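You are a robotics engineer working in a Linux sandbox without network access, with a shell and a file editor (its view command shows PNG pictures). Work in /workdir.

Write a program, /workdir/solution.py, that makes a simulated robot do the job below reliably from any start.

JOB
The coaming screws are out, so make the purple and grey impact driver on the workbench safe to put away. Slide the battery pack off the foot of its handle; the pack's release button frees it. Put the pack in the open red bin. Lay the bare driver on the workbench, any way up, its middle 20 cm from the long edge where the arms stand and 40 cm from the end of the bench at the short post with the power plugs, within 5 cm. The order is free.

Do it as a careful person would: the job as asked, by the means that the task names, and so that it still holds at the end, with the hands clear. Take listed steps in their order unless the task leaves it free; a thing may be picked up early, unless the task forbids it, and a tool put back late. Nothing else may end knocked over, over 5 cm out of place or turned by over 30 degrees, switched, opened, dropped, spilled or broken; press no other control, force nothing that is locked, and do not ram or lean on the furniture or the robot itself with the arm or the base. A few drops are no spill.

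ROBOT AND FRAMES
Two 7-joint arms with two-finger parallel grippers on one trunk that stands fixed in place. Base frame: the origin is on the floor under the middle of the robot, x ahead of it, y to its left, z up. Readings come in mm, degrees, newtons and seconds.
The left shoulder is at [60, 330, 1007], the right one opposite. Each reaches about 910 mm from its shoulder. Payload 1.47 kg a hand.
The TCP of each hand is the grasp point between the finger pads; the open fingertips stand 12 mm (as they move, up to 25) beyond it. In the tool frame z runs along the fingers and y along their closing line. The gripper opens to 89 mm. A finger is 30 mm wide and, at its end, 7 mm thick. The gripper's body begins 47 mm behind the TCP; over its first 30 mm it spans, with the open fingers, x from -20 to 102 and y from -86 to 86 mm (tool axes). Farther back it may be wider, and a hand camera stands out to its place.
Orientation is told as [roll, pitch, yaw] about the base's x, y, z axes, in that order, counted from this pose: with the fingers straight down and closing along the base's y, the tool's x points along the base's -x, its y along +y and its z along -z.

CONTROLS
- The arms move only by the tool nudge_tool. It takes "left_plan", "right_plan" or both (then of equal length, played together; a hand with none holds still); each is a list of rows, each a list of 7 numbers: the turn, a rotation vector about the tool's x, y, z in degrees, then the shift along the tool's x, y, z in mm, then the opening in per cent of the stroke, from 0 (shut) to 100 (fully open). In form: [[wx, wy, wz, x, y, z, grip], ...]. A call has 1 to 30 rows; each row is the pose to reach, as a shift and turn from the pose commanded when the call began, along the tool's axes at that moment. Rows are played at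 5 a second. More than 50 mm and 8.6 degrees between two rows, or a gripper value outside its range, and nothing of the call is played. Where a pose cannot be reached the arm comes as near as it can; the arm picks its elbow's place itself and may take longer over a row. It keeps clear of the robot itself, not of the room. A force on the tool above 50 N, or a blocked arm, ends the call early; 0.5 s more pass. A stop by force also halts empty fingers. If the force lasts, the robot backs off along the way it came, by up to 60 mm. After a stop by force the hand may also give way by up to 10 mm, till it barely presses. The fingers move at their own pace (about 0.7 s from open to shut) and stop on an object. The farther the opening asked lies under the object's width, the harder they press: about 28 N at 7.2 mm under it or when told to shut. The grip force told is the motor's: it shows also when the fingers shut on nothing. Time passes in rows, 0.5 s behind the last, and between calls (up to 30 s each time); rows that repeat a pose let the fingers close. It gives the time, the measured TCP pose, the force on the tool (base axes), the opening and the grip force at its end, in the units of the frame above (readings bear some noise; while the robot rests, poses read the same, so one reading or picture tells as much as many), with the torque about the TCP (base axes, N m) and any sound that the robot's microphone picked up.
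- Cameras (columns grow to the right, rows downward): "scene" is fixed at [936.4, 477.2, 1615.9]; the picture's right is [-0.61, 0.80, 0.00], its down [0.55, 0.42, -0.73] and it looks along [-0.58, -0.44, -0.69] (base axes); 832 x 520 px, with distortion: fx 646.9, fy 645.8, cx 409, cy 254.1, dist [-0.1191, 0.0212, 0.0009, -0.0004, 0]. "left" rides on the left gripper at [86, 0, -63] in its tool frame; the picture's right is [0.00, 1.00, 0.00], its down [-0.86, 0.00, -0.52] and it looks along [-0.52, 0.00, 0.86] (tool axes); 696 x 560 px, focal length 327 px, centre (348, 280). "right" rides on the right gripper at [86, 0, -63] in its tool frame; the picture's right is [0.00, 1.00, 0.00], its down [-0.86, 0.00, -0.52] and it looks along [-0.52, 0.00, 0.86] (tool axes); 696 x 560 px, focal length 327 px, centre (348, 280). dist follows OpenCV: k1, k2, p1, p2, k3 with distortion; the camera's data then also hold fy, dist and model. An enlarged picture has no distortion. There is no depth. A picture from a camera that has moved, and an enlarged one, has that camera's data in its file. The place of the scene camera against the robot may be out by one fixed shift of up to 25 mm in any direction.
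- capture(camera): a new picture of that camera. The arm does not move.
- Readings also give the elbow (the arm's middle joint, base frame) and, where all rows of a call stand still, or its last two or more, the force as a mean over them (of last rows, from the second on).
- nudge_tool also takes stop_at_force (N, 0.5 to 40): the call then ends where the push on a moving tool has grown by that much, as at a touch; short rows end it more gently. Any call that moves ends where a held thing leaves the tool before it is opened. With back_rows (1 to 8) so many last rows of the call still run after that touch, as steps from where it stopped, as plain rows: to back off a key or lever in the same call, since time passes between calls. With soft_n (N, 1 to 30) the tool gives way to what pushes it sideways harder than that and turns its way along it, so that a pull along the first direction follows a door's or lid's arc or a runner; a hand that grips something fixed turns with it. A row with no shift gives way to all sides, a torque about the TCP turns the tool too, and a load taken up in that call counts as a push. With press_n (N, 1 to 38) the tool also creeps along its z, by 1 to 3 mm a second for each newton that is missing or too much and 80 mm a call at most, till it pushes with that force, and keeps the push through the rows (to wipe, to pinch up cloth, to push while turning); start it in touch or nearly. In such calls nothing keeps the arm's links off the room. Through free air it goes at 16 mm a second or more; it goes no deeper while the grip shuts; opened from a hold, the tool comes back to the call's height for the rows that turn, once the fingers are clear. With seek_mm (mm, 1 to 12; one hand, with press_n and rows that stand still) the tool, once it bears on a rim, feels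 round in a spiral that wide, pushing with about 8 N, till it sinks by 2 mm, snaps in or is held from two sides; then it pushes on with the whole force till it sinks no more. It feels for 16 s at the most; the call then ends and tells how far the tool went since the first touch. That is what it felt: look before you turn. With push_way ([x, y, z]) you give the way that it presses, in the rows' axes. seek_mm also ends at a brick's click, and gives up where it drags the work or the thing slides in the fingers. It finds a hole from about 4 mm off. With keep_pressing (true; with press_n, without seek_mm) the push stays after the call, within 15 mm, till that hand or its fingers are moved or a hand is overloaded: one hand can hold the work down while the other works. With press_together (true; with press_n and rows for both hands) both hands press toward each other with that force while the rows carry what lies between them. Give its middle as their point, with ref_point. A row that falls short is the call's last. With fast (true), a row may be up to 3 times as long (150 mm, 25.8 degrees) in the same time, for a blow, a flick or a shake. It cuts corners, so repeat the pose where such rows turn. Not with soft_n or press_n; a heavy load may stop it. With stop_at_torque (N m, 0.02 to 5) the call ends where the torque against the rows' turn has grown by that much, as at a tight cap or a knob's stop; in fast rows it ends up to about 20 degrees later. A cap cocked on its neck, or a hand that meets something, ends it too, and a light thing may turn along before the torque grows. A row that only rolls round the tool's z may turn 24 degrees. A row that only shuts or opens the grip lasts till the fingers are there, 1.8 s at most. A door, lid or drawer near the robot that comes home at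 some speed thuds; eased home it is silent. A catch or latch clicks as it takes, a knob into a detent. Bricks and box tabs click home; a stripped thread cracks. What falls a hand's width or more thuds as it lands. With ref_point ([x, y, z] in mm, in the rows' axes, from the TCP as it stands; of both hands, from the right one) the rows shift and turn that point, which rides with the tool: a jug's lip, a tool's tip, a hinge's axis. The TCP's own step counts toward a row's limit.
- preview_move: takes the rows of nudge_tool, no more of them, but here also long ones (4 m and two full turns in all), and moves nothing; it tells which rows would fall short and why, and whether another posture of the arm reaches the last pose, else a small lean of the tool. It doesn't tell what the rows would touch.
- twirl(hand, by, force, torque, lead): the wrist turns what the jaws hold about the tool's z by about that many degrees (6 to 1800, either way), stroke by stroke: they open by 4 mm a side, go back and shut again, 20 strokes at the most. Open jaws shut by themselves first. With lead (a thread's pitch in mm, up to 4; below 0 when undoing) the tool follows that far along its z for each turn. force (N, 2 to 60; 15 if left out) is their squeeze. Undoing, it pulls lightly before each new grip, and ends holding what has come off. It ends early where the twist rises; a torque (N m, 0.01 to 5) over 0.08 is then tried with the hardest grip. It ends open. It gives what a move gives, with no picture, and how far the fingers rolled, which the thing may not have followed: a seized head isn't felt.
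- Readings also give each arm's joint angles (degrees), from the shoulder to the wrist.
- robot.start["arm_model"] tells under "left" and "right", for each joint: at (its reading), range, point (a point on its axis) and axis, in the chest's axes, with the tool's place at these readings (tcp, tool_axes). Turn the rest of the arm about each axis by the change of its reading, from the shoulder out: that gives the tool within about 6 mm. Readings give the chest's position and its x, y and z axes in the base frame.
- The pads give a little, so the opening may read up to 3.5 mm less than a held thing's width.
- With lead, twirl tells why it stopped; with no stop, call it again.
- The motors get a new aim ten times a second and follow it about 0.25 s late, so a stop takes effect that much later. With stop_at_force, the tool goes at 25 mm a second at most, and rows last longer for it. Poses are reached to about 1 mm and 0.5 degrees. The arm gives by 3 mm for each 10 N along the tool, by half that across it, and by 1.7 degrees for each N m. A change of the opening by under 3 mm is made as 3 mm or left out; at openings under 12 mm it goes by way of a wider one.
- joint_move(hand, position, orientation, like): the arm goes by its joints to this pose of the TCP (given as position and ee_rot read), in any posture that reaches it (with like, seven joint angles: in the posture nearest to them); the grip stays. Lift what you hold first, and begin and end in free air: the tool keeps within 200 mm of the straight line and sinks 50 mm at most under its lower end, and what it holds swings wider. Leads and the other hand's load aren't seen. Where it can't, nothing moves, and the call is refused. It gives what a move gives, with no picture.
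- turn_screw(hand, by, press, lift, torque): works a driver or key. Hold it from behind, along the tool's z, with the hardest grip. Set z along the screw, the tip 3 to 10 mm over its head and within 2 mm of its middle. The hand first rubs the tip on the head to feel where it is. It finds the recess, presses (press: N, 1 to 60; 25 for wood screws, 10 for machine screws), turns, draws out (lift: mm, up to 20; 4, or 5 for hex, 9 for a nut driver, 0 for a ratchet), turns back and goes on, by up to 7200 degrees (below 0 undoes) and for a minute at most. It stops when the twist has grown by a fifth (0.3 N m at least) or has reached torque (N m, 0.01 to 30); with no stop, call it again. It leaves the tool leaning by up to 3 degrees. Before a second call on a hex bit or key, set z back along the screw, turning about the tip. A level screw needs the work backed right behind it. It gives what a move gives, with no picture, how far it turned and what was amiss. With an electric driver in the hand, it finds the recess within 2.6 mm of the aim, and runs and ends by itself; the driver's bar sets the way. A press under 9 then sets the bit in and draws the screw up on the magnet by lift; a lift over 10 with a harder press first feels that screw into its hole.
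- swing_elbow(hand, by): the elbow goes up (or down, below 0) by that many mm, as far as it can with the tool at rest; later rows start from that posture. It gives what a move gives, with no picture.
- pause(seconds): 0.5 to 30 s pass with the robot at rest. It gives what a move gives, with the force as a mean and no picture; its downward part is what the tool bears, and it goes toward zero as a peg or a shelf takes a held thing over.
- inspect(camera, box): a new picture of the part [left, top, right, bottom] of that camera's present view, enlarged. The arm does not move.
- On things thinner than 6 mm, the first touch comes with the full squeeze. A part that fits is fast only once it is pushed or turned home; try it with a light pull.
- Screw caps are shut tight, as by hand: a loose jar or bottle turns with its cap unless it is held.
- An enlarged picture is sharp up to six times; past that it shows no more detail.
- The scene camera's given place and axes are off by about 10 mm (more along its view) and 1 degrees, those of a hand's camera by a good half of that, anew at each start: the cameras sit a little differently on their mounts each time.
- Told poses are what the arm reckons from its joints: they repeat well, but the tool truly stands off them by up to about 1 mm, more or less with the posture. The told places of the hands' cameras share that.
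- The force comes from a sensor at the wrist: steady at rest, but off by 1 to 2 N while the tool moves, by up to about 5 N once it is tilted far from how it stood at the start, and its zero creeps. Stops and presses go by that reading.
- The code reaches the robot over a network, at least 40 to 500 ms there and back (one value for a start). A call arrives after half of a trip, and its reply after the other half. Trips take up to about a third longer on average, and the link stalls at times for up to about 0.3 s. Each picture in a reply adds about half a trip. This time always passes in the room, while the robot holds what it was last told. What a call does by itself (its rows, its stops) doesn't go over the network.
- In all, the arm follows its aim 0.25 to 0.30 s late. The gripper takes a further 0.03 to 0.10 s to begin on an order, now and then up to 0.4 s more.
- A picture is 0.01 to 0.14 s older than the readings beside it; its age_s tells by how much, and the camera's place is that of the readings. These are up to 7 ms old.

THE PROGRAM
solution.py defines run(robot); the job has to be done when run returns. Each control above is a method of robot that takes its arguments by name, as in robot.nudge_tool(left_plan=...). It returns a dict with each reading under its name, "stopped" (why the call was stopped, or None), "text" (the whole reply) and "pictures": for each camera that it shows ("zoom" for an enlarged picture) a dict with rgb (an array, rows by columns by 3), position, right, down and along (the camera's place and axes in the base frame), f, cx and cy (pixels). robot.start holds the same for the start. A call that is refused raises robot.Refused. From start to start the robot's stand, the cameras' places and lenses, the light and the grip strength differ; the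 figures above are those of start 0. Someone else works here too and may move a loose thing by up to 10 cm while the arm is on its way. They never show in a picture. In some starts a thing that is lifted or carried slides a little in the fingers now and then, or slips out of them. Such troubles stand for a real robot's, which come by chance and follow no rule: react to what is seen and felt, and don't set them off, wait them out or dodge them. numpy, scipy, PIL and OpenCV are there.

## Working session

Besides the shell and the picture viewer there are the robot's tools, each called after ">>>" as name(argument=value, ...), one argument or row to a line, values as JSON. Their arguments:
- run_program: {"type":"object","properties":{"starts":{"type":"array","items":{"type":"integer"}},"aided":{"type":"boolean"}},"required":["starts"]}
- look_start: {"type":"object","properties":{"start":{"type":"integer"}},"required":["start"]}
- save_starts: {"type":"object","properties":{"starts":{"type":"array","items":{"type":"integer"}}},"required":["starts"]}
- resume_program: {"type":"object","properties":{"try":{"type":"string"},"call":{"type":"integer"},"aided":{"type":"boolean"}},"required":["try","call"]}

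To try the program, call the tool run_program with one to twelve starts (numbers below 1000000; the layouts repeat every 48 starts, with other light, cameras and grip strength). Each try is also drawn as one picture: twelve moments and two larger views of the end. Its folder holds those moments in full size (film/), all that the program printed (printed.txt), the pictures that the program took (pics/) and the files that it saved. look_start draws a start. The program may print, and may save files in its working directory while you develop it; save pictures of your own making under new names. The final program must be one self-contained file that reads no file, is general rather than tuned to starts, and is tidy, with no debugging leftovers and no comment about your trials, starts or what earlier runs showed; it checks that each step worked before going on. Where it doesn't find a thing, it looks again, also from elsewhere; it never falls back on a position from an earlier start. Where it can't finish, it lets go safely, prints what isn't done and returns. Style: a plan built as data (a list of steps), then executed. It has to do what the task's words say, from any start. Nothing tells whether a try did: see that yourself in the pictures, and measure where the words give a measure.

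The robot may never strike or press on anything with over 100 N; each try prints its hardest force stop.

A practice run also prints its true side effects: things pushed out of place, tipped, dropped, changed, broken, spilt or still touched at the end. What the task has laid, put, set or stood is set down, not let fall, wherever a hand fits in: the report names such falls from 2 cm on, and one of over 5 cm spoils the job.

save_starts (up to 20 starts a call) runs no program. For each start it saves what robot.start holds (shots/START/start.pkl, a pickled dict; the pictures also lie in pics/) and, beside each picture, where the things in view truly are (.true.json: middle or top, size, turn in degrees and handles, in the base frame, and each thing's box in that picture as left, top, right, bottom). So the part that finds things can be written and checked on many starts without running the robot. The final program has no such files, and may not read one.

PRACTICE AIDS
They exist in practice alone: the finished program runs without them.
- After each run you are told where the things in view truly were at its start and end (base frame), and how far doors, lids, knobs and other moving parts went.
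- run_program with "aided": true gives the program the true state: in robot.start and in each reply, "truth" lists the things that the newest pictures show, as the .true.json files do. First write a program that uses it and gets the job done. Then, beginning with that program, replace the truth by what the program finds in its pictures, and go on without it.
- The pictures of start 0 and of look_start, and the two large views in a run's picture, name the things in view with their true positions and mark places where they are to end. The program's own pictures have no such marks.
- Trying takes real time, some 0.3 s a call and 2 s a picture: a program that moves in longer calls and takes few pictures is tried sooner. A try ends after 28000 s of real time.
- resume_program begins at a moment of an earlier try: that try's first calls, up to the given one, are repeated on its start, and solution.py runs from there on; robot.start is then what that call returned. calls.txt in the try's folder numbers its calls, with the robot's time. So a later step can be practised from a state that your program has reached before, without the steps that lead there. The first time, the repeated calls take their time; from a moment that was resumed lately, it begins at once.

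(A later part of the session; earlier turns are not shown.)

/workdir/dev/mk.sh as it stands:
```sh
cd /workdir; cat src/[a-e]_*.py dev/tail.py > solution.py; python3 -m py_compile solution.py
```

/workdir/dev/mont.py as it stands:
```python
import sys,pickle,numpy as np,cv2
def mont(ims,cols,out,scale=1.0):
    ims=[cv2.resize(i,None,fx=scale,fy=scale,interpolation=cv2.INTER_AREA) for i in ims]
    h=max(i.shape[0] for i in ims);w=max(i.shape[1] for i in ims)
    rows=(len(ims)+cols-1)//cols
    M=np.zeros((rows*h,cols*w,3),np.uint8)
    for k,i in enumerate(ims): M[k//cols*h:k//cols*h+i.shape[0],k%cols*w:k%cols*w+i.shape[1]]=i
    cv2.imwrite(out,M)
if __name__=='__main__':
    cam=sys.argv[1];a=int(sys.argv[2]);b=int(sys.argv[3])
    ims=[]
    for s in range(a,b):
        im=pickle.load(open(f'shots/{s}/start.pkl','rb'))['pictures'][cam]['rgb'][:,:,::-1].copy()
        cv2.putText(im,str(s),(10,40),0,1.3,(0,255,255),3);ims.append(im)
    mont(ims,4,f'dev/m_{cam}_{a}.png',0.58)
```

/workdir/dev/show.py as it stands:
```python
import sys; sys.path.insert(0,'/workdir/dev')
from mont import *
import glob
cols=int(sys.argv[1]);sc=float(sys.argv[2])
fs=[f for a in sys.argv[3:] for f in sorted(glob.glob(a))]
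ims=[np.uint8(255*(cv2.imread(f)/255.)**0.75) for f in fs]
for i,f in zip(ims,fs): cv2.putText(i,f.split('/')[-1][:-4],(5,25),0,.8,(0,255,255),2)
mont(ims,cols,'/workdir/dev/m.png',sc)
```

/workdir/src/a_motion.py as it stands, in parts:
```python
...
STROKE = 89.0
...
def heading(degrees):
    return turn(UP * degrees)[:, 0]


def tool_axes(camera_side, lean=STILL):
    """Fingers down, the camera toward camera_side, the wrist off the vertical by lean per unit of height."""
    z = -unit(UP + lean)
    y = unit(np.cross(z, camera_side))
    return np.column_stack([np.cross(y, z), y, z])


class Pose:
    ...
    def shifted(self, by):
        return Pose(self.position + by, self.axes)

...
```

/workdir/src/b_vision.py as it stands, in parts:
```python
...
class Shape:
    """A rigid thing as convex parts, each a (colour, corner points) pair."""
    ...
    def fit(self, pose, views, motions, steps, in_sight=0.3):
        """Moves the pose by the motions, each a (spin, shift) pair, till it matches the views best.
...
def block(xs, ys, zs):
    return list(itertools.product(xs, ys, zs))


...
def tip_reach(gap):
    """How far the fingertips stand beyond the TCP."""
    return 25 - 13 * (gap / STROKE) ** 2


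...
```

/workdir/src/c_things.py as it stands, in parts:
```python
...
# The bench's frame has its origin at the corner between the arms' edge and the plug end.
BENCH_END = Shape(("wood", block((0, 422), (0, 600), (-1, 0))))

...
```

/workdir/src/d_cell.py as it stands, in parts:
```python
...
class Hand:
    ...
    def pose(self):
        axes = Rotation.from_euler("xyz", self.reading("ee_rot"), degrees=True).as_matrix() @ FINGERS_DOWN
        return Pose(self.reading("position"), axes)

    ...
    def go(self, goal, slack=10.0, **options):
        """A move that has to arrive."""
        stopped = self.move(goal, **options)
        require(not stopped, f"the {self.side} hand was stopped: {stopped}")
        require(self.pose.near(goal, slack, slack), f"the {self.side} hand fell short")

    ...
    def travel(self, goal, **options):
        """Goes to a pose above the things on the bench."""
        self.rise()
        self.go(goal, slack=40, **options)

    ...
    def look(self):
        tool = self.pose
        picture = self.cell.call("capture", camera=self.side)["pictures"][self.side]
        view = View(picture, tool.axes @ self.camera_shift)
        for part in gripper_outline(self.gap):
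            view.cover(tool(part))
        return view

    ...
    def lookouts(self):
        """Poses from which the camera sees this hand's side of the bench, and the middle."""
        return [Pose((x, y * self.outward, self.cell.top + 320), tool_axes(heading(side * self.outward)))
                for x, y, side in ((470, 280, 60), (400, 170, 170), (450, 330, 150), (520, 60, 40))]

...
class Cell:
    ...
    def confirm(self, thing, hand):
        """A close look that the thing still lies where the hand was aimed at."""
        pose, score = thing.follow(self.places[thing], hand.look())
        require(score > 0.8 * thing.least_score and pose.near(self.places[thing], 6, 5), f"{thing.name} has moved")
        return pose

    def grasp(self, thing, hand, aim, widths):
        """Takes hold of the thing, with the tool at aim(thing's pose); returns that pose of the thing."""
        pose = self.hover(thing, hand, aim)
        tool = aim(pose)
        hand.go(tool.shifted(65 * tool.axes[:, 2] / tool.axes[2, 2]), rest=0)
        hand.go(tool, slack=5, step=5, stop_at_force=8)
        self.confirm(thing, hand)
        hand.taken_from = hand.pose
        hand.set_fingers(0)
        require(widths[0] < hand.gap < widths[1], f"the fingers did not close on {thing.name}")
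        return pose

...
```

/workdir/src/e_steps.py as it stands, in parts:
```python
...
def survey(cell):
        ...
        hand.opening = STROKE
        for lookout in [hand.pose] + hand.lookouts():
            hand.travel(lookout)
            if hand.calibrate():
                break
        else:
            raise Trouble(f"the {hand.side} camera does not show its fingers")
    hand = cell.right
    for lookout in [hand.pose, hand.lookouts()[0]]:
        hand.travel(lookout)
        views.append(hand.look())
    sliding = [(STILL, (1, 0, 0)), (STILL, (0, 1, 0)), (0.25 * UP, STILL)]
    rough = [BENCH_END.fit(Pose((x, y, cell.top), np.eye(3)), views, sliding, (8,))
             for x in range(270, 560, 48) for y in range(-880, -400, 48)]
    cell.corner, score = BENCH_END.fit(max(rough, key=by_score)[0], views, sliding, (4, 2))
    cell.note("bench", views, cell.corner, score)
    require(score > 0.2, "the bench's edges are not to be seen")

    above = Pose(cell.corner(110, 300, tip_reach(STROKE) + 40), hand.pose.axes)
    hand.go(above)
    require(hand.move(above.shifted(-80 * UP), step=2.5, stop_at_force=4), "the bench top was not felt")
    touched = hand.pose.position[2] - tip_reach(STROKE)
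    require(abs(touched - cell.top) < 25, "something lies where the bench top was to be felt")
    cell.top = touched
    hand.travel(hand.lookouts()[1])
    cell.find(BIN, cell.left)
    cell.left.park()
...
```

View /workdir/dev/m.png

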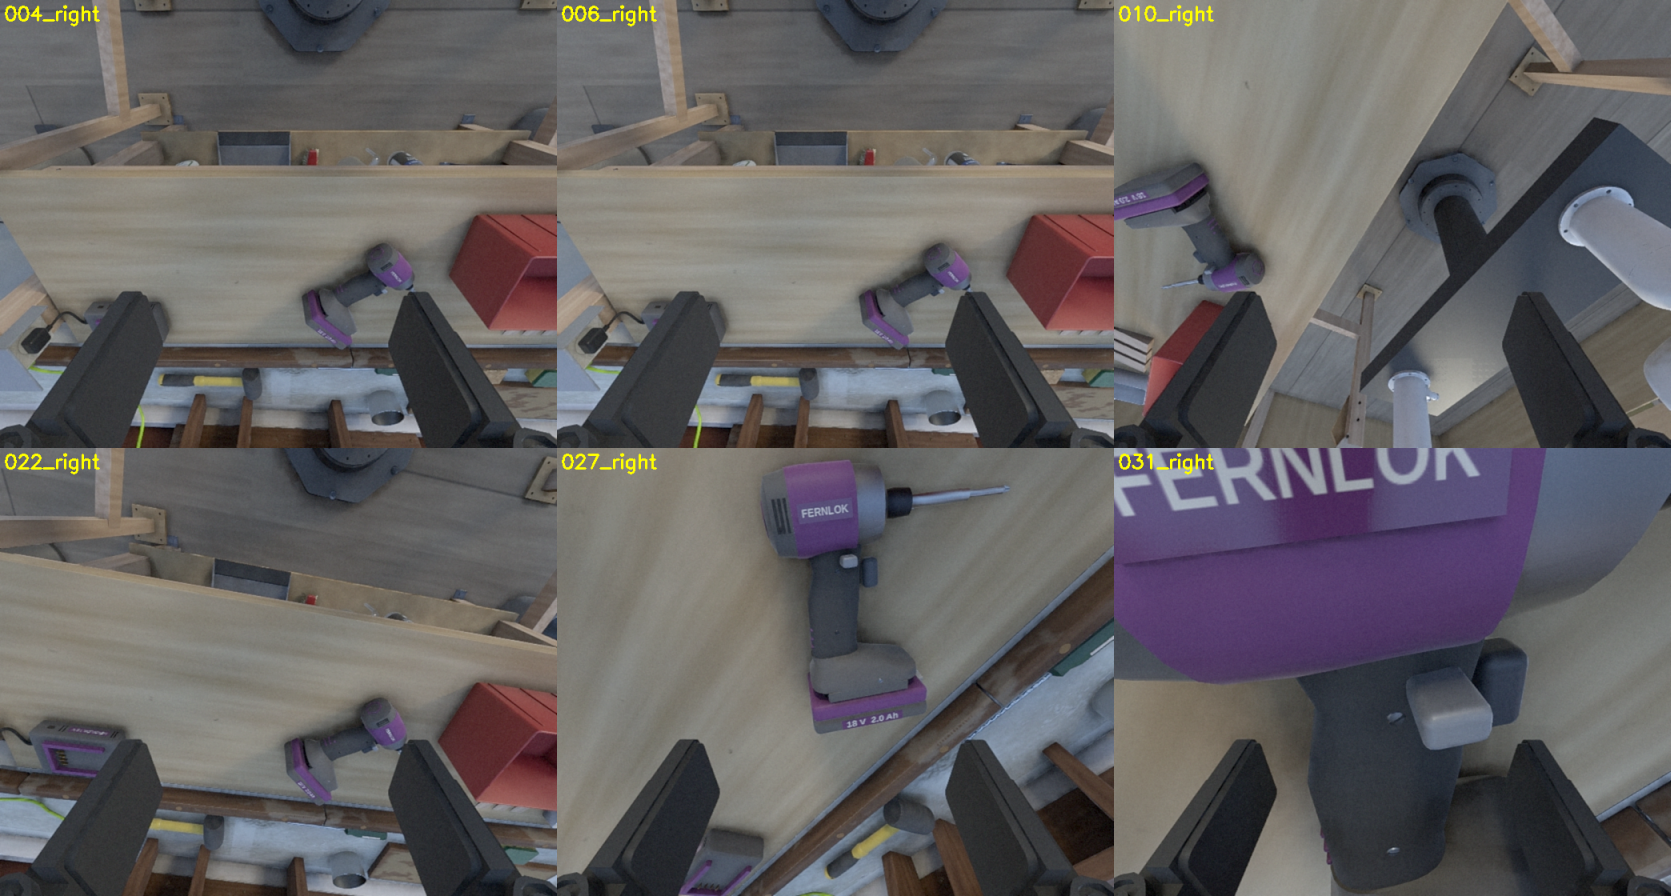

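```bash
cd /workdir && python - <<'E'
import re
p='src/c_things.py'; s=open(p).read()
s=s.replace('''BENCH_END = Shape(("wood", block((0, 422), (0, 600), (-1, 0))))''','''BENCH_CORNER = Shape(("wood", block((0, 0.2), (0, 300), (-0.2, 0))), ("wood", block((0, 250), (0, 0.2), (-0.2, 0))))''')
open(p,'w').write(s)
p='src/e_steps.py'; s=open(p).read()
s=s.replace('''    for lookout in [hand.pose, hand.lookouts()[0]]:
        hand.travel(lookout)
''','''    for x, y, side in ((480, -250, 70), (460, -350, 40)):
        hand.travel(Pose((x, y, cell.top + 370), tool_axes(heading(side))))
''').replace('BENCH_END.fit(Pose((x, y, cell.top), np.eye(3)), views, sliding, (8,))','BENCH_CORNER.fit(Pose((x, y, cell.top), np.eye(3)), views, sliding, (8,), in_sight=0.7)').replace('BENCH_END.fit(max(rough, key=by_score)[0], views, sliding, (4, 2))','BENCH_CORNER.fit(max(rough, key=by_score)[0], views, sliding, (4, 2), in_sight=0.7)')
s=s.replace('''    above = Pose(cell.corner(110, 300, tip_reach(STROKE) + 40), hand.pose.axes)''','''    above = Pose(cell.corner(110, 330, tip_reach(STROKE) + 40), hand.pose.axes)''')
open(p,'w').write(s)
p='src/d_cell.py'; s=open(p).read()
s=s.replace('score > 0.8 * thing.least_score','score > 0.4 * thing.least_score')
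open(p,'w').write(s)
E
sh dev/mk.sh
```

```text
(no output)
```

>>> run_program(
  starts=[3],
  aided=true,
)

```text
start 3: the program ran to its end; ended at 48 s after 23 calls; force stops 0; side effects: none; picture: runs/022_start3/film.png
truly, at the start (base frame, mm): impact driver middle [646.0, 17.0, 832.0], turned 44.0 degrees; battery pack middle [720.0, -53.0, 838.0], turned 44.0 degrees; parts bin middle [570.0, 300.0, 862.0], turned -180.0 degrees; staging bench top top [646.0, 30.0, 800.0], turned 90.0 degrees
truly, at the end (base frame, mm): impact driver middle [646.0, 17.0, 832.0], turned 44.0 degrees; battery pack middle [720.0, -53.0, 838.0], turned 44.0 degrees; parts bin middle [570.0, 300.0, 862.0], turned -180.0 degrees; staging bench top top [646.0, 30.0, 800.0], turned 90.0 degrees; impact driver trigger middle [650.0, 39.0, 832.0], slid to -0.0 (shut 0.0, open 8.0); impact driver direction switch middle [625.0, 35.0, 835.0], slid to -4.0 (shut -4.0, open 4.0); impact driver pack release button middle [759.0, -11.0, 838.0], slid to -0.0 (shut 0.0, open 4.0); impact driver chuck middle [646.0, 100.0, 829.0], turned to -0.0 degrees (shut 0.0, open 360.0); long screwdriver middle [945.0, 69.0, 813.0], turned -92.0 degrees; forward toe rail middle [888.0, -302.0, 819.0], turned 90.0 degrees; wooden wedge middle [770.0, 390.0, 809.0], turned -180.0 degrees; rubber mallet middle [995.0, -340.0, 825.0], turned 93.0 degrees; aft toe rail middle [888.0, 343.0, 819.0], turned 90.0 degrees
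truly, parts that move: impact driver direction switch slides from -4 (shut) to 4 (open) mm: -4 at the start, -4 to -4 on the way, -4 at the end; impact driver trigger slides from 0 (shut) to 8 (open) mm: -0 at the start, -0 to -0 on the way, -0 at the end; impact driver pack release button slides from 0 (shut) to 4 (open) mm: -0 at the start, -0 to -0 on the way, -0 at the end; impact driver chuck turns from 0 (shut) to 360 (open) degrees: -0 at the start, -0 to -0 on the way, -0 at the end
lay the driver between the hands the driver has moved
top 800.2 cams [ 0.   6.5 -5.8] [-7.5 -0.3 11.5] presses 0
```

```bash
cd /workdir && cat runs/022_start3/log.txt | cut -c1-200 ; ls runs/022_start3/pics/*.png; python dev/show.py 3 0.8 "runs/022_start3/pics/0[0-9][1-9]_right.png" "runs/022_start3/pics/0[1-9]0_right.png"
```

```text
1 nudge l [ 353.  171. 1231.] yaw 0 F [0.  0.1 0. ] g 88.7 q [  64  -22  -24   91   -9  108 -141] elb [  51  396 1297] 
3 nudge r [ 360. -154. 1149.] yaw 0 F [0.  0.  0.1] g 88.7 q [  64  -26  -24  109  -10   95 -139] elb [  42 -415 1292] 
7 nudge r [ 480. -250. 1170.] yaw -110 F [-0.1 -0.3  0. ] g 88.7 q [ 40  -7 -26  90  -3  96 -56] elb [  83 -341 1304] 
10 nudge r [ 460. -350. 1171.] yaw -140 F [ 0.1 -0.2  0.2] g 88.7 q [ 35 -14 -31  96  -7  96 -36] elb [  52 -369 1302] 
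  * bench [ 428. -654.  800.] 0.0 0.35 [ -7. -14.   0.]
14 nudge r [ 539. -324.  852.] yaw -140 F [0.  0.1 0.1] g 88.7 q [ 31  12 -31 124   9  46 -46] elb [ 165 -299 1284] 
18 nudge r [ 539. -325.  812.] yaw -140 F [0.3 0.2 0.7] g 88.7 q [ 32  18 -31 126  14  40 -50] elb [ 186 -285 1273] stopped in row 18 (right hand): the force on the tool changed by as much as was aske
20 nudge r [ 537. -324.  995.] yaw -140 F [ 0.1 -0.1 -0.3] g 88.7 q [ 33   0 -33 112   0  68 -40] elb [ 115 -328 1300] 
24 nudge r [ 400. -170. 1120.] yaw 10 F [ 0.1 -0.6  0. ] g 88.7 q [  59  -22  -26  111  -10   89 -155] elb [  47 -397 1297] 
    search #4 the bin 0.62 (array([568., 305., 800.]), 90) err u 4.7 v 2.0 yaw 0.4 tilt 0
32 nudge l [ 470.  280. 1120.] yaw 240 F [ 0.2 -0.1  0. ] g 88.7 q [ 19 -12 -11 104  -2  88  69] elb [  53  343 1304] 
33 nudge l [ 470.  280. 1120.] yaw 240 F [0.  0.  0.1] g 88.7 q [ 19 -12 -11 104  -2  88  69] elb [  53  343 1304] 
    search #5 the driver 0.52 (array([722., -51., 838.]), 44) err u 3.1 v 0.4 yaw -0.5 tilt 87
37 nudge r [ 626.  -22. 1004.] yaw -51 F [ 0.  -0.4 -0.2] g 88.7 q [  51   28  -31   80   17   66 -110] elb [ 193 -207 1243] 
    search #6 the driver 0.43 (array([718., -54., 838.]), 43) err u -2.2 v 0.2 yaw -1.2 tilt 87
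    follow #6 the driver 0.43 (array([718., -55., 838.]), 43) err u -2.2 v -0.0 yaw -1.2 tilt 87
40 nudge r [ 625.  -25. 1005.] yaw -52 F [ 0.  -0.2  0. ] g 88.7 q [  51   29  -31   79   16   67 -109] elb [ 194 -206 1242] 
    search #7 the driver 0.43 (array([719., -54., 838.]), 43) err u -1.5 v -0.6 yaw -0.9 tilt 87
    follow #7 the driver 0.43 (array([720., -54., 838.]), 43) err u -1.3 v -0.7 yaw -0.9 tilt 87
44 nudge r [642. -16. 899.] yaw -52 F [-0.1 -0.3 -0.4] g 88.7 q [  50   37  -29   84   21   55 -112] elb [ 217 -183 1213] 
48 nudge r [652. -11. 835.] yaw -51 F [ 0.2 -0.2 -0.2] g 88.7 q [  47   43  -25   84   23   48 -113] elb [ 237 -173 1188] 
    follow #8 the driver 0.24 (array([727., -62., 838.]), 45) err u -1.4 v -11.4 yaw 1.2 tilt 87
runs/022_start3/pics/000_left.png
runs/022_start3/pics/000_right.png
runs/022_start3/pics/000_scene.png
runs/022_start3/pics/002_left.png
runs/022_start3/pics/004_right.png
runs/022_start3/pics/007_right.png
runs/022_start3/pics/009_right.png
runs/022_start3/pics/016_left.png
runs/022_start3/pics/020_right.png
runs/022_start3/pics/022_right.png
runs/022_start3/pics/025_right.png
runs/022_start3/pics/029_right.png
```

View /workdir/dev/m.png

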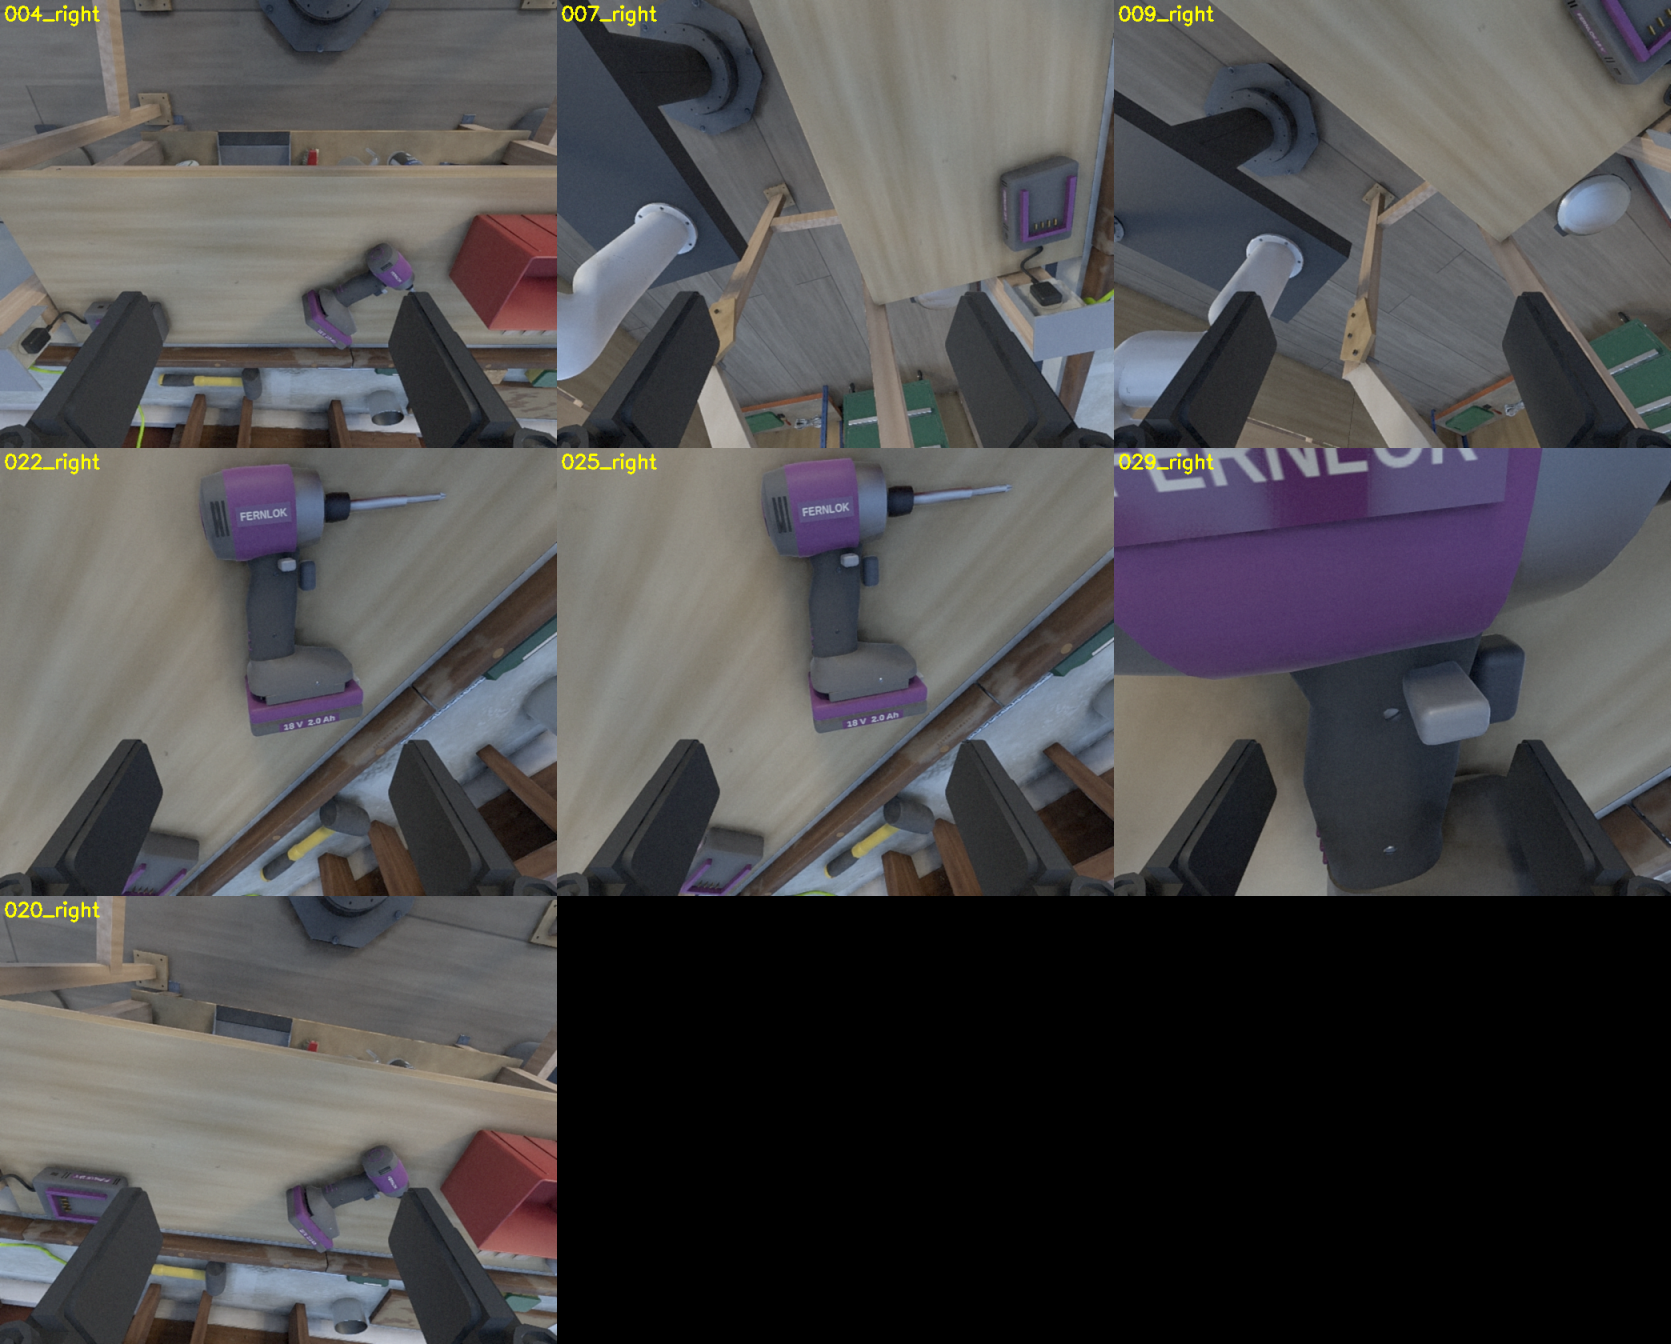

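```bash
cd /workdir && python - <<'E'
p='src/d_cell.py'; s=open(p).read()
s=s.replace('''        hand.go(tool.shifted(65 * tool.axes[:, 2] / tool.axes[2, 2]), rest=0)
        hand.go(tool, slack=5, step=5, stop_at_force=8)
        self.confirm(thing, hand)
''','''        hand.go(tool.shifted(70 * tool.axes[:, 2] / tool.axes[2, 2]), rest=2)
        self.confirm(thing, hand)
        hand.go(tool, slack=5, step=5, stop_at_force=8)
        hand.look()
''')
open(p,'w').write(s)
E
sh dev/mk.sh
```

```text
(no output)
```

>>> run_program(
  starts=[3],
  aided=true,
)

```text
start 3: the program ran to its end; ended at 240 s after 119 calls; force stops 0; side effects: none; picture: runs/023_start3/film.png
truly, at the start (base frame, mm): impact driver middle [646.0, 17.0, 832.0], turned 44.0 degrees; battery pack middle [720.0, -53.0, 838.0], turned 44.0 degrees; parts bin middle [570.0, 300.0, 862.0], turned -180.0 degrees; staging bench top top [646.0, 30.0, 800.0], turned 90.0 degrees
truly, at the end (base frame, mm): impact driver middle [630.0, -255.0, 831.0], turned -122.0 degrees; battery pack middle [571.0, 307.0, 842.0], turned 0.0 degrees; parts bin middle [570.0, 300.0, 862.0], turned -180.0 degrees; staging bench top top [646.0, 30.0, 800.0], turned 90.0 degrees; impact driver trigger middle [631.0, -277.0, 831.0], slid to -0.0 (shut 0.0, open 8.0); impact driver direction switch middle [654.0, -267.0, 834.0], slid to -3.9 (shut -4.0, open 4.0); impact driver chuck middle [650.0, -336.0, 828.0], turned to -0.0 degrees (shut 0.0, open 360.0); wooden wedge middle [770.0, 390.0, 809.0], turned -180.0 degrees
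truly, parts that move: impact driver direction switch slides from -4 (shut) to 4 (open) mm: -4 at the start, -4 to -3.9 on the way, -3.9 at the end; impact driver trigger slides from 0 (shut) to 8 (open) mm: -0 at the start, -0 to -0 on the way, -0 at the end; impact driver pack release button slides from 0 (shut) to 4 (open) mm: -0 at the start, -0 to 4 on the way, -0 at the end; impact driver chuck turns from 0 (shut) to 360 (open) degrees: -0 at the start, -0 to -0 on the way, -0 at the end
top 800.3 cams [ 0.   6.5 -5.8] [-7.5 -0.3 11.5] presses 1
```

```bash
cd /workdir && tail -n +18 runs/023_start3/log.txt | cut -c1-170
```

```text
    search #7 the driver 0.43 (array([719., -54., 838.]), 43) err u -1.5 v -0.4 yaw -0.6 tilt 87
    follow #7 the driver 0.44 (array([718., -54., 838.]), 43) err u -2.1 v -0.0 yaw -1.2 tilt 87
43 nudge r [640. -17. 904.] yaw -52 F [ 0.  -0.3  0. ] g 88.7 q [  51   37  -30   84   21   55 -112] elb [ 213 -182 1215] 
    follow #8 the driver 0.41 (array([720., -51., 838.]), 45) err u 1.4 v 1.3 yaw 0.9 tilt 87
48 nudge r [652. -11. 834.] yaw -52 F [ 0.1 -0.5 -0.3] g 88.7 q [  48   44  -26   83   24   48 -113] elb [ 235 -169 1186] 
50 nudge r [651. -11. 834.] yaw -52 F [1.3 0.8 0. ] g 45.5 q [  48   44  -26   83   24   49 -113] elb [ 236 -170 1186] 
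52 nudge r [651. -11. 849.] yaw -52 F [  0.3  -0.4 -12.2] g 45.5 q [  48   42  -26   83   23   50 -113] elb [ 233 -174 1192] 
54 nudge r [ 595. -147.  845.] yaw -52 F [  0.2  -0.7 -11.8] g 45.5 q [  47   24  -31  113   22   38 -125] elb [ 188 -231 1257] 
61 nudge r [ 597. -147.  846.] yaw -215 F [  0.2  -0.5 -11.8] g 45.5 q [ 64  50 -60  89  38  74  32] elb [ 208 -134 1175] 
63 nudge r [ 596. -147.  833.] yaw -215 F [-2.7  0.  -1.1] g 45.5 q [ 64  51 -60  91  39  72  31] elb [ 208 -132 1172] 
66 nudge r [ 595. -147.  834.] yaw -215 F [ 0.  -0.2  0.3] g 66.8 q [ 64  50 -60  91  39  72  31] elb [ 207 -132 1173] 
67 nudge r [ 601. -140.  879.] yaw -215 F [-0.1 -0.5  0.1] g 66.8 q [ 63  48 -61  86  36  77  33] elb [ 206 -142 1185] 
69 nudge r [ 601. -142.  995.] yaw -215 F [-0.5 -0.1 -0.3] g 88.7 q [ 60  42 -64  73  30  92  36] elb [ 207 -167 1208] 
70 nudge r [ 595. -146. 1004.] yaw -214 F [ 0.1 -0.2  0.1] g 88.7 q [ 69  34 -69  87  32  81  33] elb [ 170 -178 1238] 
    search #10 the driver 0.47 (array([ 517., -123.,  838.]), -119) err u -4.7 v -1.9 yaw -0.3 tilt 87
    follow #10 the driver 0.47 (array([ 517., -123.,  838.]), -119) err u -4.7 v -1.9 yaw -0.3 tilt 87
74 nudge r [ 492. -191.  983.] yaw -201 F [-0.1  0.  -0.1] g 88.7 q [ 128   23 -129  134   59   62  -10] elb [  41 -240 1290] 
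77 nudge l [ 561.  -38. 1000.] yaw 239 F [-0.1 -0.2 -0.5] g 0.0 q [ 30  14   3 101  15  46  83] elb [ 164  266 1278] 
78 nudge l [560. -38. 915.] yaw 238 F [ 0.  -0.1  0. ] g 0.0 q [ 29  20   5 108  19  34  78] elb [ 186  254 1266] 
82 nudge l [560. -38. 860.] yaw 238 F [-0.1 -0.3 -0.1] g 0.0 q [ 29  25   6 110  21  27  75] elb [ 206  243 1252] 
83 nudge r [ 504. -172.  929.] yaw -201 F [ 0.4 -0.5  0.2] g 88.7 q [ 127   12 -120  136   61   48  -12] elb [  75 -274 1299] 
86 nudge r [ 503. -172.  873.] yaw -201 F [ 0.1 -0.2  0.1] g 88.7 q [ 125   -2 -113  139   57   33  -14] elb [ 117 -327 1299] 
    follow #11 the driver 0.42 (array([ 520., -126.,  838.]), -119) err u -3.5 v 2.2 yaw 0.1 tilt 87
89 nudge l [554. -56. 860.] yaw 239 F [-0.2 -0.5 -0.3] g 0.0 q [ 32  25   5 109  19  26  79] elb [ 204  235 1249] 
91 nudge r [ 513. -165.  872.] yaw -201 F [-0.1 -0.4 -0.2] g 88.7 q [ 126   -6 -113  138   52   29  -10] elb [ 131 -345 1296] 
94 nudge r [ 523. -145.  872.] yaw -202 F [ -8.2 -10.    2. ] g 89.3 q [ 133  -10 -117  136   46   26   -3] elb [ 146 -353 1291]  heard: click
97 nudge r [ 531. -136.  872.] yaw -202 F [-13.2 -19.2   1.4] g 89.3 q [ 138  -13 -120  134   40   24    2] elb [ 157 -357 1287] 
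  * rock 0 [-13.1 -18.8   1.6] [-1.6  0.9 -0.2] -7.966105040095385
99 nudge r [ 540. -127.  871.] yaw -202 F [-17.9 -28.3   2.6] g 89.3 q [ 142  -15 -124  132   35   24    7] elb [ 167 -358 1283] 
  * rock 0 [-17.8 -27.9   2.8] [-1.   0.5 -0.1] -7.721772297786577
101 nudge r [ 544. -121.  871.] yaw -200 F [-20.4 -34.2   2.4] g 89.3 q [ 144  -16 -126  130   31   25    8] elb [ 175 -360 1280] 
  * rock 3 [-20.3 -33.8   2.6] [ 0.6 -0.3 -0.2] -8.183429383264
103 nudge r [ 543. -119.  871.] yaw -197 F [-20.1 -36.9   2.8] g 89.3 q [ 144  -17 -126  129   30   27    7] elb [ 178 -362 1278] 
  * rock 6 [-20.  -36.5   3. ] [ 1.3 -0.7 -0. ] -8.211912908010206
105 nudge r [ 541. -118.  871.] yaw -194 F [-18.9 -35.4   2. ] g 89.3 q [ 144  -18 -125  128   29   29    5] elb [ 181 -366 1277] 
  * rock 9 [-18.8 -35.    2.2] [ 1.2 -0.7 -0.1] -8.620250013060314
107 nudge r [ 542. -117.  871.] yaw -192 F [-17.6 -36.8   1.5] g 89.3 q [ 145  -18 -127  127   29   30    3] elb [ 183 -364 1276] 
  * rock 12 [-17.5 -36.4   1.7] [ 1.  -0.5 -0.2] -8.838801004867506
109 nudge r [ 541. -116.  871.] yaw -189 F [-15.  -38.7  -2.1] g 89.3 q [ 145  -19 -127  126   28   32    2] elb [ 185 -367 1274] 
  * rock 15 [-14.9 -38.3  -1.9] [ 3.1 -1.7 -0.6] -8.742015509665892
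111 nudge r [ 534. -111.  871.] yaw -185 F [-16.9 -36.8  -0.6] g 89.3 q [ 144  -19 -126  126   26   34   -1] elb [ 187 -369 1273]  heard: pop
  * rock 18 [-16.8 -36.4  -0.4] [ 4.  -2.2 -0.6] -8.802520604212562
114 nudge l [581. -13. 857.] yaw 239 F [-0.2 -0.2 -0.2] g 0.0 q [ 26  26   6 109  22  28  71] elb [ 214  249 1249] 
114 nudge r [ 510. -139.  873.] yaw -183 F [ 0.2 -0.1  0.2] g 88.7 q [ 130  -15 -116  132   36   35  -13] elb [ 158 -373 1285] 
116 nudge r [ 510. -139.  996.] yaw -183 F [ 0.1 -0.5 -0.1] g 88.7 q [ 125    9 -118  123   48   63  -13] elb [  86 -286 1300] 
118 nudge l [582. -12. 994.] yaw 239 F [ 0.  -0.1 -0.2] g 0.0 q [ 27  15   3 100  17  47  79] elb [ 173  269 1275] 
122 nudge l [ 469.  280. 1120.] yaw 240 F [ 0.  -0.3 -0.2] g 88.7 q [ 15 -12  -7 104  -1  88  68] elb [  52  339 1304] 
124 nudge r [ 594. -144. 1004.] yaw -214 F [0.1 0.  0.3] g 88.7 q [ 157  -26 -126   88  -21   77   67] elb [ 221 -352 1257] 
    search #12 the bare driver 0.46 (array([544., -81., 838.]), -122) err u -4.5 v -1.7 yaw -1.1 tilt 87
    follow #12 the bare driver 0.36 (array([533., -98., 838.]), -116) err u 15.7 v -2.2 yaw 5.3 tilt 87
127 nudge r [ 620. -106. 1004.] yaw -216 F [ 0.1 -0.2  0.3] g 88.7 q [ 168  -35 -129   75  -27   82   73] elb [ 259 -332 1228] 
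    search #13 the bare driver 0.46 (array([544., -81., 838.]), -122) err u -4.5 v -1.5 yaw -0.8 tilt 87
    follow #13 the bare driver 0.46 (array([544., -81., 838.]), -122) err u -4.3 v -1.6 yaw -0.7 tilt 87
    search #14 the bare driver 0.46 (array([545., -80., 838.]), -122) err u -4.9 v -1.6 yaw -0.8 tilt 87
    follow #14 the bare driver 0.46 (array([544., -80., 838.]), -122) err u -4.9 v -1.7 yaw -0.8 tilt 87
    search #14 the pack 0.56 (array([480., -56., 822.]), -122) err u -1.4 v -63.2 yaw 4.3 tilt 86
    follow #14 the pack 0.53 (array([530., -92., 838.]), -127) err u -1.4 v -1.3 yaw -0.7 tilt 86
  * offset 82.42626757437749
132 nudge r [ 622. -105. 1004.] yaw -216 F [ 0.4 -0.1  0. ] g 88.7 q [ 166  -37 -125   74  -30   84   75] elb [ 265 -336 1223] 
    search #15 the bare driver 0.46 (array([545., -81., 838.]), -122) err u -4.8 v -1.5 yaw -0.8 tilt 87
    follow #15 the bare driver 0.46 (array([544., -81., 838.]), -122) err u -4.5 v -1.5 yaw -0.8 tilt 87
135 nudge r [ 621. -104.  904.] yaw -216 F [0.  0.1 0. ] g 88.7 q [ 164  -41 -127   86  -34   70   78] elb [ 278 -350 1208] 
    follow #16 the bare driver 0.43 (array([547., -81., 838.]), -122) err u -5.8 v 0.2 yaw -0.8 tilt 87
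139 nudge r [ 622. -105.  834.] yaw -216 F [ 0.4 -0.2  0.2] g 88.7 q [ 164  -46 -130   90  -38   62   81] elb [ 296 -354 1186] 
141 nudge r [ 622. -105.  834.] yaw -216 F [ 0.5 -0.3  0.1] g 45.2 q [ 164  -46 -130   90  -38   62   81] elb [ 296 -355 1187] 
144 nudge r [645. -78. 834.] yaw -217 F [-0.8 -1.1 -0.7] g 45.2 q [ 170  -52 -130   79  -41   68   82] elb [ 316 -335 1159] 
146 nudge r [681. -70. 835.] yaw -217 F [-0.1  0.1 -4.7] g 45.2 q [ 175  -60 -129   65  -44   73   79] elb [ 333 -312 1125] 
148 nudge r [682. -70. 835.] yaw -217 F [ 0.3 -0.2  0.1] g 66.8 q [ 175  -60 -129   65  -44   73   79] elb [ 333 -312 1125] 
150 nudge r [681. -70. 886.] yaw -216 F [ 0.4 -0.2 -0.3] g 66.8 q [ 175  -58 -125   60  -45   80   78] elb [ 328 -309 1135] 
151 nudge r [680. -70. 963.] yaw -216 F [0.2 0.5 0. ] g 88.7 q [176 -68 -94  47 -71 102  80] elb [ 336 -298 1113] 
152 nudge r [680. -71. 967.] yaw -216 F [ 0.4 -0.2 -0.2] g 88.7 q [175 -68 -94  48 -71 102  80] elb [ 336 -301 1115] 
154 nudge r [ 654.  -81. 1005.] yaw -217 F [ 0.4 -0.1 -0.1] g 88.7 q [156 -65 -84  75 -72  93  91] elb [ 322 -387 1137] 
    search #18 the bare driver 0.44 (array([608., -41., 838.]), -123) err u -4.9 v -1.2 yaw -0.9 tilt 87
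    follow #18 the bare driver 0.43 (array([607., -41., 838.]), -123) err u -4.7 v -1.8 yaw -0.8 tilt 87
    search #19 the bare driver 0.44 (array([607., -42., 838.]), -123) err u -4.2 v -1.7 yaw -0.6 tilt 87
    follow #19 the bare driver 0.43 (array([608., -41., 838.]), -123) err u -4.9 v -1.2 yaw -0.9 tilt 87
    search #19 the pack 0.57 (array([530., -91., 838.]), -129) err u -2.2 v -1.6 yaw -3.1 tilt 86
    follow #19 the pack 0.18 (array([583., -57., 838.]), -139) err u -61.4 v 21.1 yaw -12.6 tilt 86
  * offset 95.33624073948174
160 nudge r [ 470. -280. 1121.] yaw -240 F [0.4 0.1 0.1] g 88.7 q [113 -59 -55  99 -50 114 110] elb [ 192 -530 1183] 
165 nudge l [ 567.  -48. 1035.] yaw 51 F [-0.1 -0.3  0. ] g 88.7 q [ 21  38  15  56  10  90 -96] elb [ 259  238 1208] 
    search #20 the pack 0.61 (array([530., -93., 838.]), 53) err u -0.6 v -1.0 yaw 179.0 tilt 86
    follow #20 the pack 0.61 (array([530., -92., 838.]), -127) err u -1.4 v -1.0 yaw -0.6 tilt 86
168 nudge l [ 566.  -45. 1035.] yaw 53 F [ 0.   0.  -0.3] g 88.7 q [ 21  36  14  59  10  88 -94] elb [ 254  241 1215] 
    search #21 the pack 0.62 (array([530., -93., 838.]), -127) err u -0.6 v -0.9 yaw -1.0 tilt 86
    follow #21 the pack 0.62 (array([530., -93., 838.]), 53) err u -0.3 v -0.7 yaw 179.0 tilt 86
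170 nudge l [ 563.  -48. 1034.] yaw 53 F [ 0.2  0.  -0.2] g 88.7 q [ 21  36  15  59  10  87 -94] elb [ 253  241 1215] 
    search #22 the pack 0.61 (array([529., -94., 838.]), 53) err u 0.3 v -1.1 yaw 178.9 tilt 86
    follow #22 the pack 0.60 (array([530., -93., 838.]), -127) err u -0.9 v -1.1 yaw -1.0 tilt 86
172 nudge l [ 565.  -47. 1034.] yaw 53 F [ 0.   0.1 -0.3] g 88.7 q [ 21  36  15  58  10  88 -94] elb [ 253  240 1215] 
    search #23 the pack 0.62 (array([529., -94., 838.]), 53) err u 0.2 v -1.0 yaw 179.0 tilt 86
    follow #23 the pack 0.61 (array([529., -93., 838.]), 53) err u -0.3 v -1.0 yaw 178.9 tilt 86
176 nudge l [545. -72. 934.] yaw 53 F [ 0.1 -0.1  0.1] g 88.7 q [ 24  35  13  77  12  70 -96] elb [ 246  234 1219] 
    follow #24 the pack 0.58 (array([532., -92., 838.]), 53) err u -2.3 v 0.4 yaw 179.3 tilt 86
180 nudge l [530. -92. 865.] yaw 53 F [0.  0.1 0. ] g 88.7 q [ 26  38  14  83  12  61 -96] elb [ 254  222 1206] 
182 nudge l [530. -92. 865.] yaw 53 F [-0.2  0.1  2.4] g 43.6 q [ 26  38  14  83  12  61 -96] elb [ 254  222 1206] 
186 nudge l [ 530.  -92. 1019.] yaw 53 F [-0.3 -0.1 -3.6] g 43.6 q [ 26  34  15  65  10  82 -90] elb [ 239  229 1222] 
  * weight [-0.1 -0.2 -6. ] 43.6
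190 nudge l [ 513.  309. 1028.] yaw 180 F [-0.2 -0.4 -3.7] g 43.6 q [  9 -18  -5 132  -4  48   6] elb [  19  342 1302] 
    search #26 the bin 0.47 (array([569., 300., 800.]), 90) err u 0.4 v 0.7 yaw 0.1 tilt 0
    follow #26 the bin 0.47 (array([569., 300., 800.]), 90) err u 0.3 v 0.7 yaw 0.1 tilt 0
194 nudge l [ 568.  306. 1005.] yaw 180 F [ 0.  -0.5 -3.5] g 43.6 q [  9  -7  -6 125  -2  43   5] elb [  78  333 1304] 
200 nudge l [569. 306. 880.] yaw 180 F [ 0.   0.  -3.1] g 43.6 q [  9   4  -6 134  -2  23   5] elb [ 133  324 1295] 
203 nudge l [570. 305. 872.] yaw 180 F [ 0.2 -0.3 -2.4] g 43.6 q [  8   6  -6 134   0  22   3] elb [ 140  323 1294] stopped in row 8 (left hand): the force on the tool ch
  * down [ 0.5 -0.   3.6] [ 0.4 -0.4 -4.8]
204 nudge l [570. 305. 872.] yaw 180 F [-0.1 -0.3  0. ] g 65.2 q [  9   5  -6 134  -1  22   4] elb [ 139  323 1294] 
207 nudge l [ 569.  306. 1002.] yaw 180 F [ 0.2 -0.4  0.1] g 65.2 q [  8  -6  -5 124  -2  43   5] elb [  80  332 1304] 
210 nudge l [ 470.  280. 1120.] yaw 240 F [ 0.1 -0.4  0.1] g 88.7 q [  5 -12   2 104   0  88  67] elb [  51  329 1305] 
213 nudge r [ 654.  -79. 1004.] yaw -218 F [0.8 0.1 0.4] g 88.7 q [156 -64 -85  75 -71  92  92] elb [ 320 -387 1140] 
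    search #29 the bare driver 0.44 (array([607., -41., 838.]), -123) err u -4.5 v -1.8 yaw -0.8 tilt 87
    follow #29 the bare driver 0.44 (array([607., -41., 838.]), -123) err u -4.7 v -1.6 yaw -0.9 tilt 87
216 nudge r [671. -72. 904.] yaw -218 F [0.5 0.3 0.2] g 88.7 q [156 -72 -91  80 -77  83  94] elb [ 336 -395 1099] 
    follow #30 the bare driver 0.44 (array([610., -42., 838.]), -123) err u -5.1 v 0.7 yaw -0.7 tilt 87
220 nudge r [683. -67. 834.] yaw -218 F [0.5 0.  0.4] g 88.7 q [158 -76 -97  79 -81  77  94] elb [ 345 -390 1069] 
222 nudge r [683. -67. 834.] yaw -218 F [0.1 0.  0.3] g 45.5 q [158 -76 -97  79 -81  77  94] elb [ 345 -389 1070] 
224 nudge r [683. -67. 850.] yaw -218 F [ 0.1  0.8 -6.4] g 45.5 q [158 -75 -96  78 -80  78  94] elb [ 344 -388 1076] 
227 nudge r [ 616. -228.  846.] yaw -218 F [ 1.5 -0.1 -5.3] g 45.5 q [124 -74 -90 109 -80  76  92] elb [ 262 -533 1088] 
228 nudge r [ 616. -229.  846.] yaw -218 F [-0.2 -0.3 -4.9] g 45.5 q [124 -74 -90 109 -81  75  92] elb [ 261 -534 1087] 
230 nudge r [ 616. -228.  835.] yaw -217 F [-1.2  0.2  4. ] g 45.5 q [124 -74 -91 109 -81  75  91] elb [ 263 -533 1085] 
232 nudge r [ 616. -228.  835.] yaw -217 F [0.4 0.  0.1] g 66.8 q [125 -74 -92 109 -81  75  91] elb [ 264 -533 1085] 
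234 nudge r [ 608. -233.  880.] yaw -217 F [0.2 0.1 0.1] g 66.8 q [122 -71 -87 110 -76  77  90] elb [ 251 -537 1104] 
235 nudge r [ 607. -232.  995.] yaw -217 F [0.5 0.  0.1] g 88.7 q [124 -65 -76 101 -67  88  87] elb [ 247 -517 1144] 
237 nudge r [ 617. -228. 1004.] yaw -217 F [0.1 0.3 0.3] g 88.7 q [136 -60 -83  84 -61 100  82] elb [ 278 -465 1157] 
    search #32 the bare driver 0.46 (array([ 542., -200.,  838.]), -123) err u -4.8 v -1.8 yaw -0.8 tilt 87
    follow #32 the bare driver 0.46 (array([ 542., -200.,  838.]), -123) err u -5.0 v -1.7 yaw -0.8 tilt 87
240 nudge r [ 470. -280. 1120.] yaw -240 F [0.6 0.3 0.7] g 88.7 q [108 -54 -57 100 -46 109 107] elb [ 171 -524 1204] 
```

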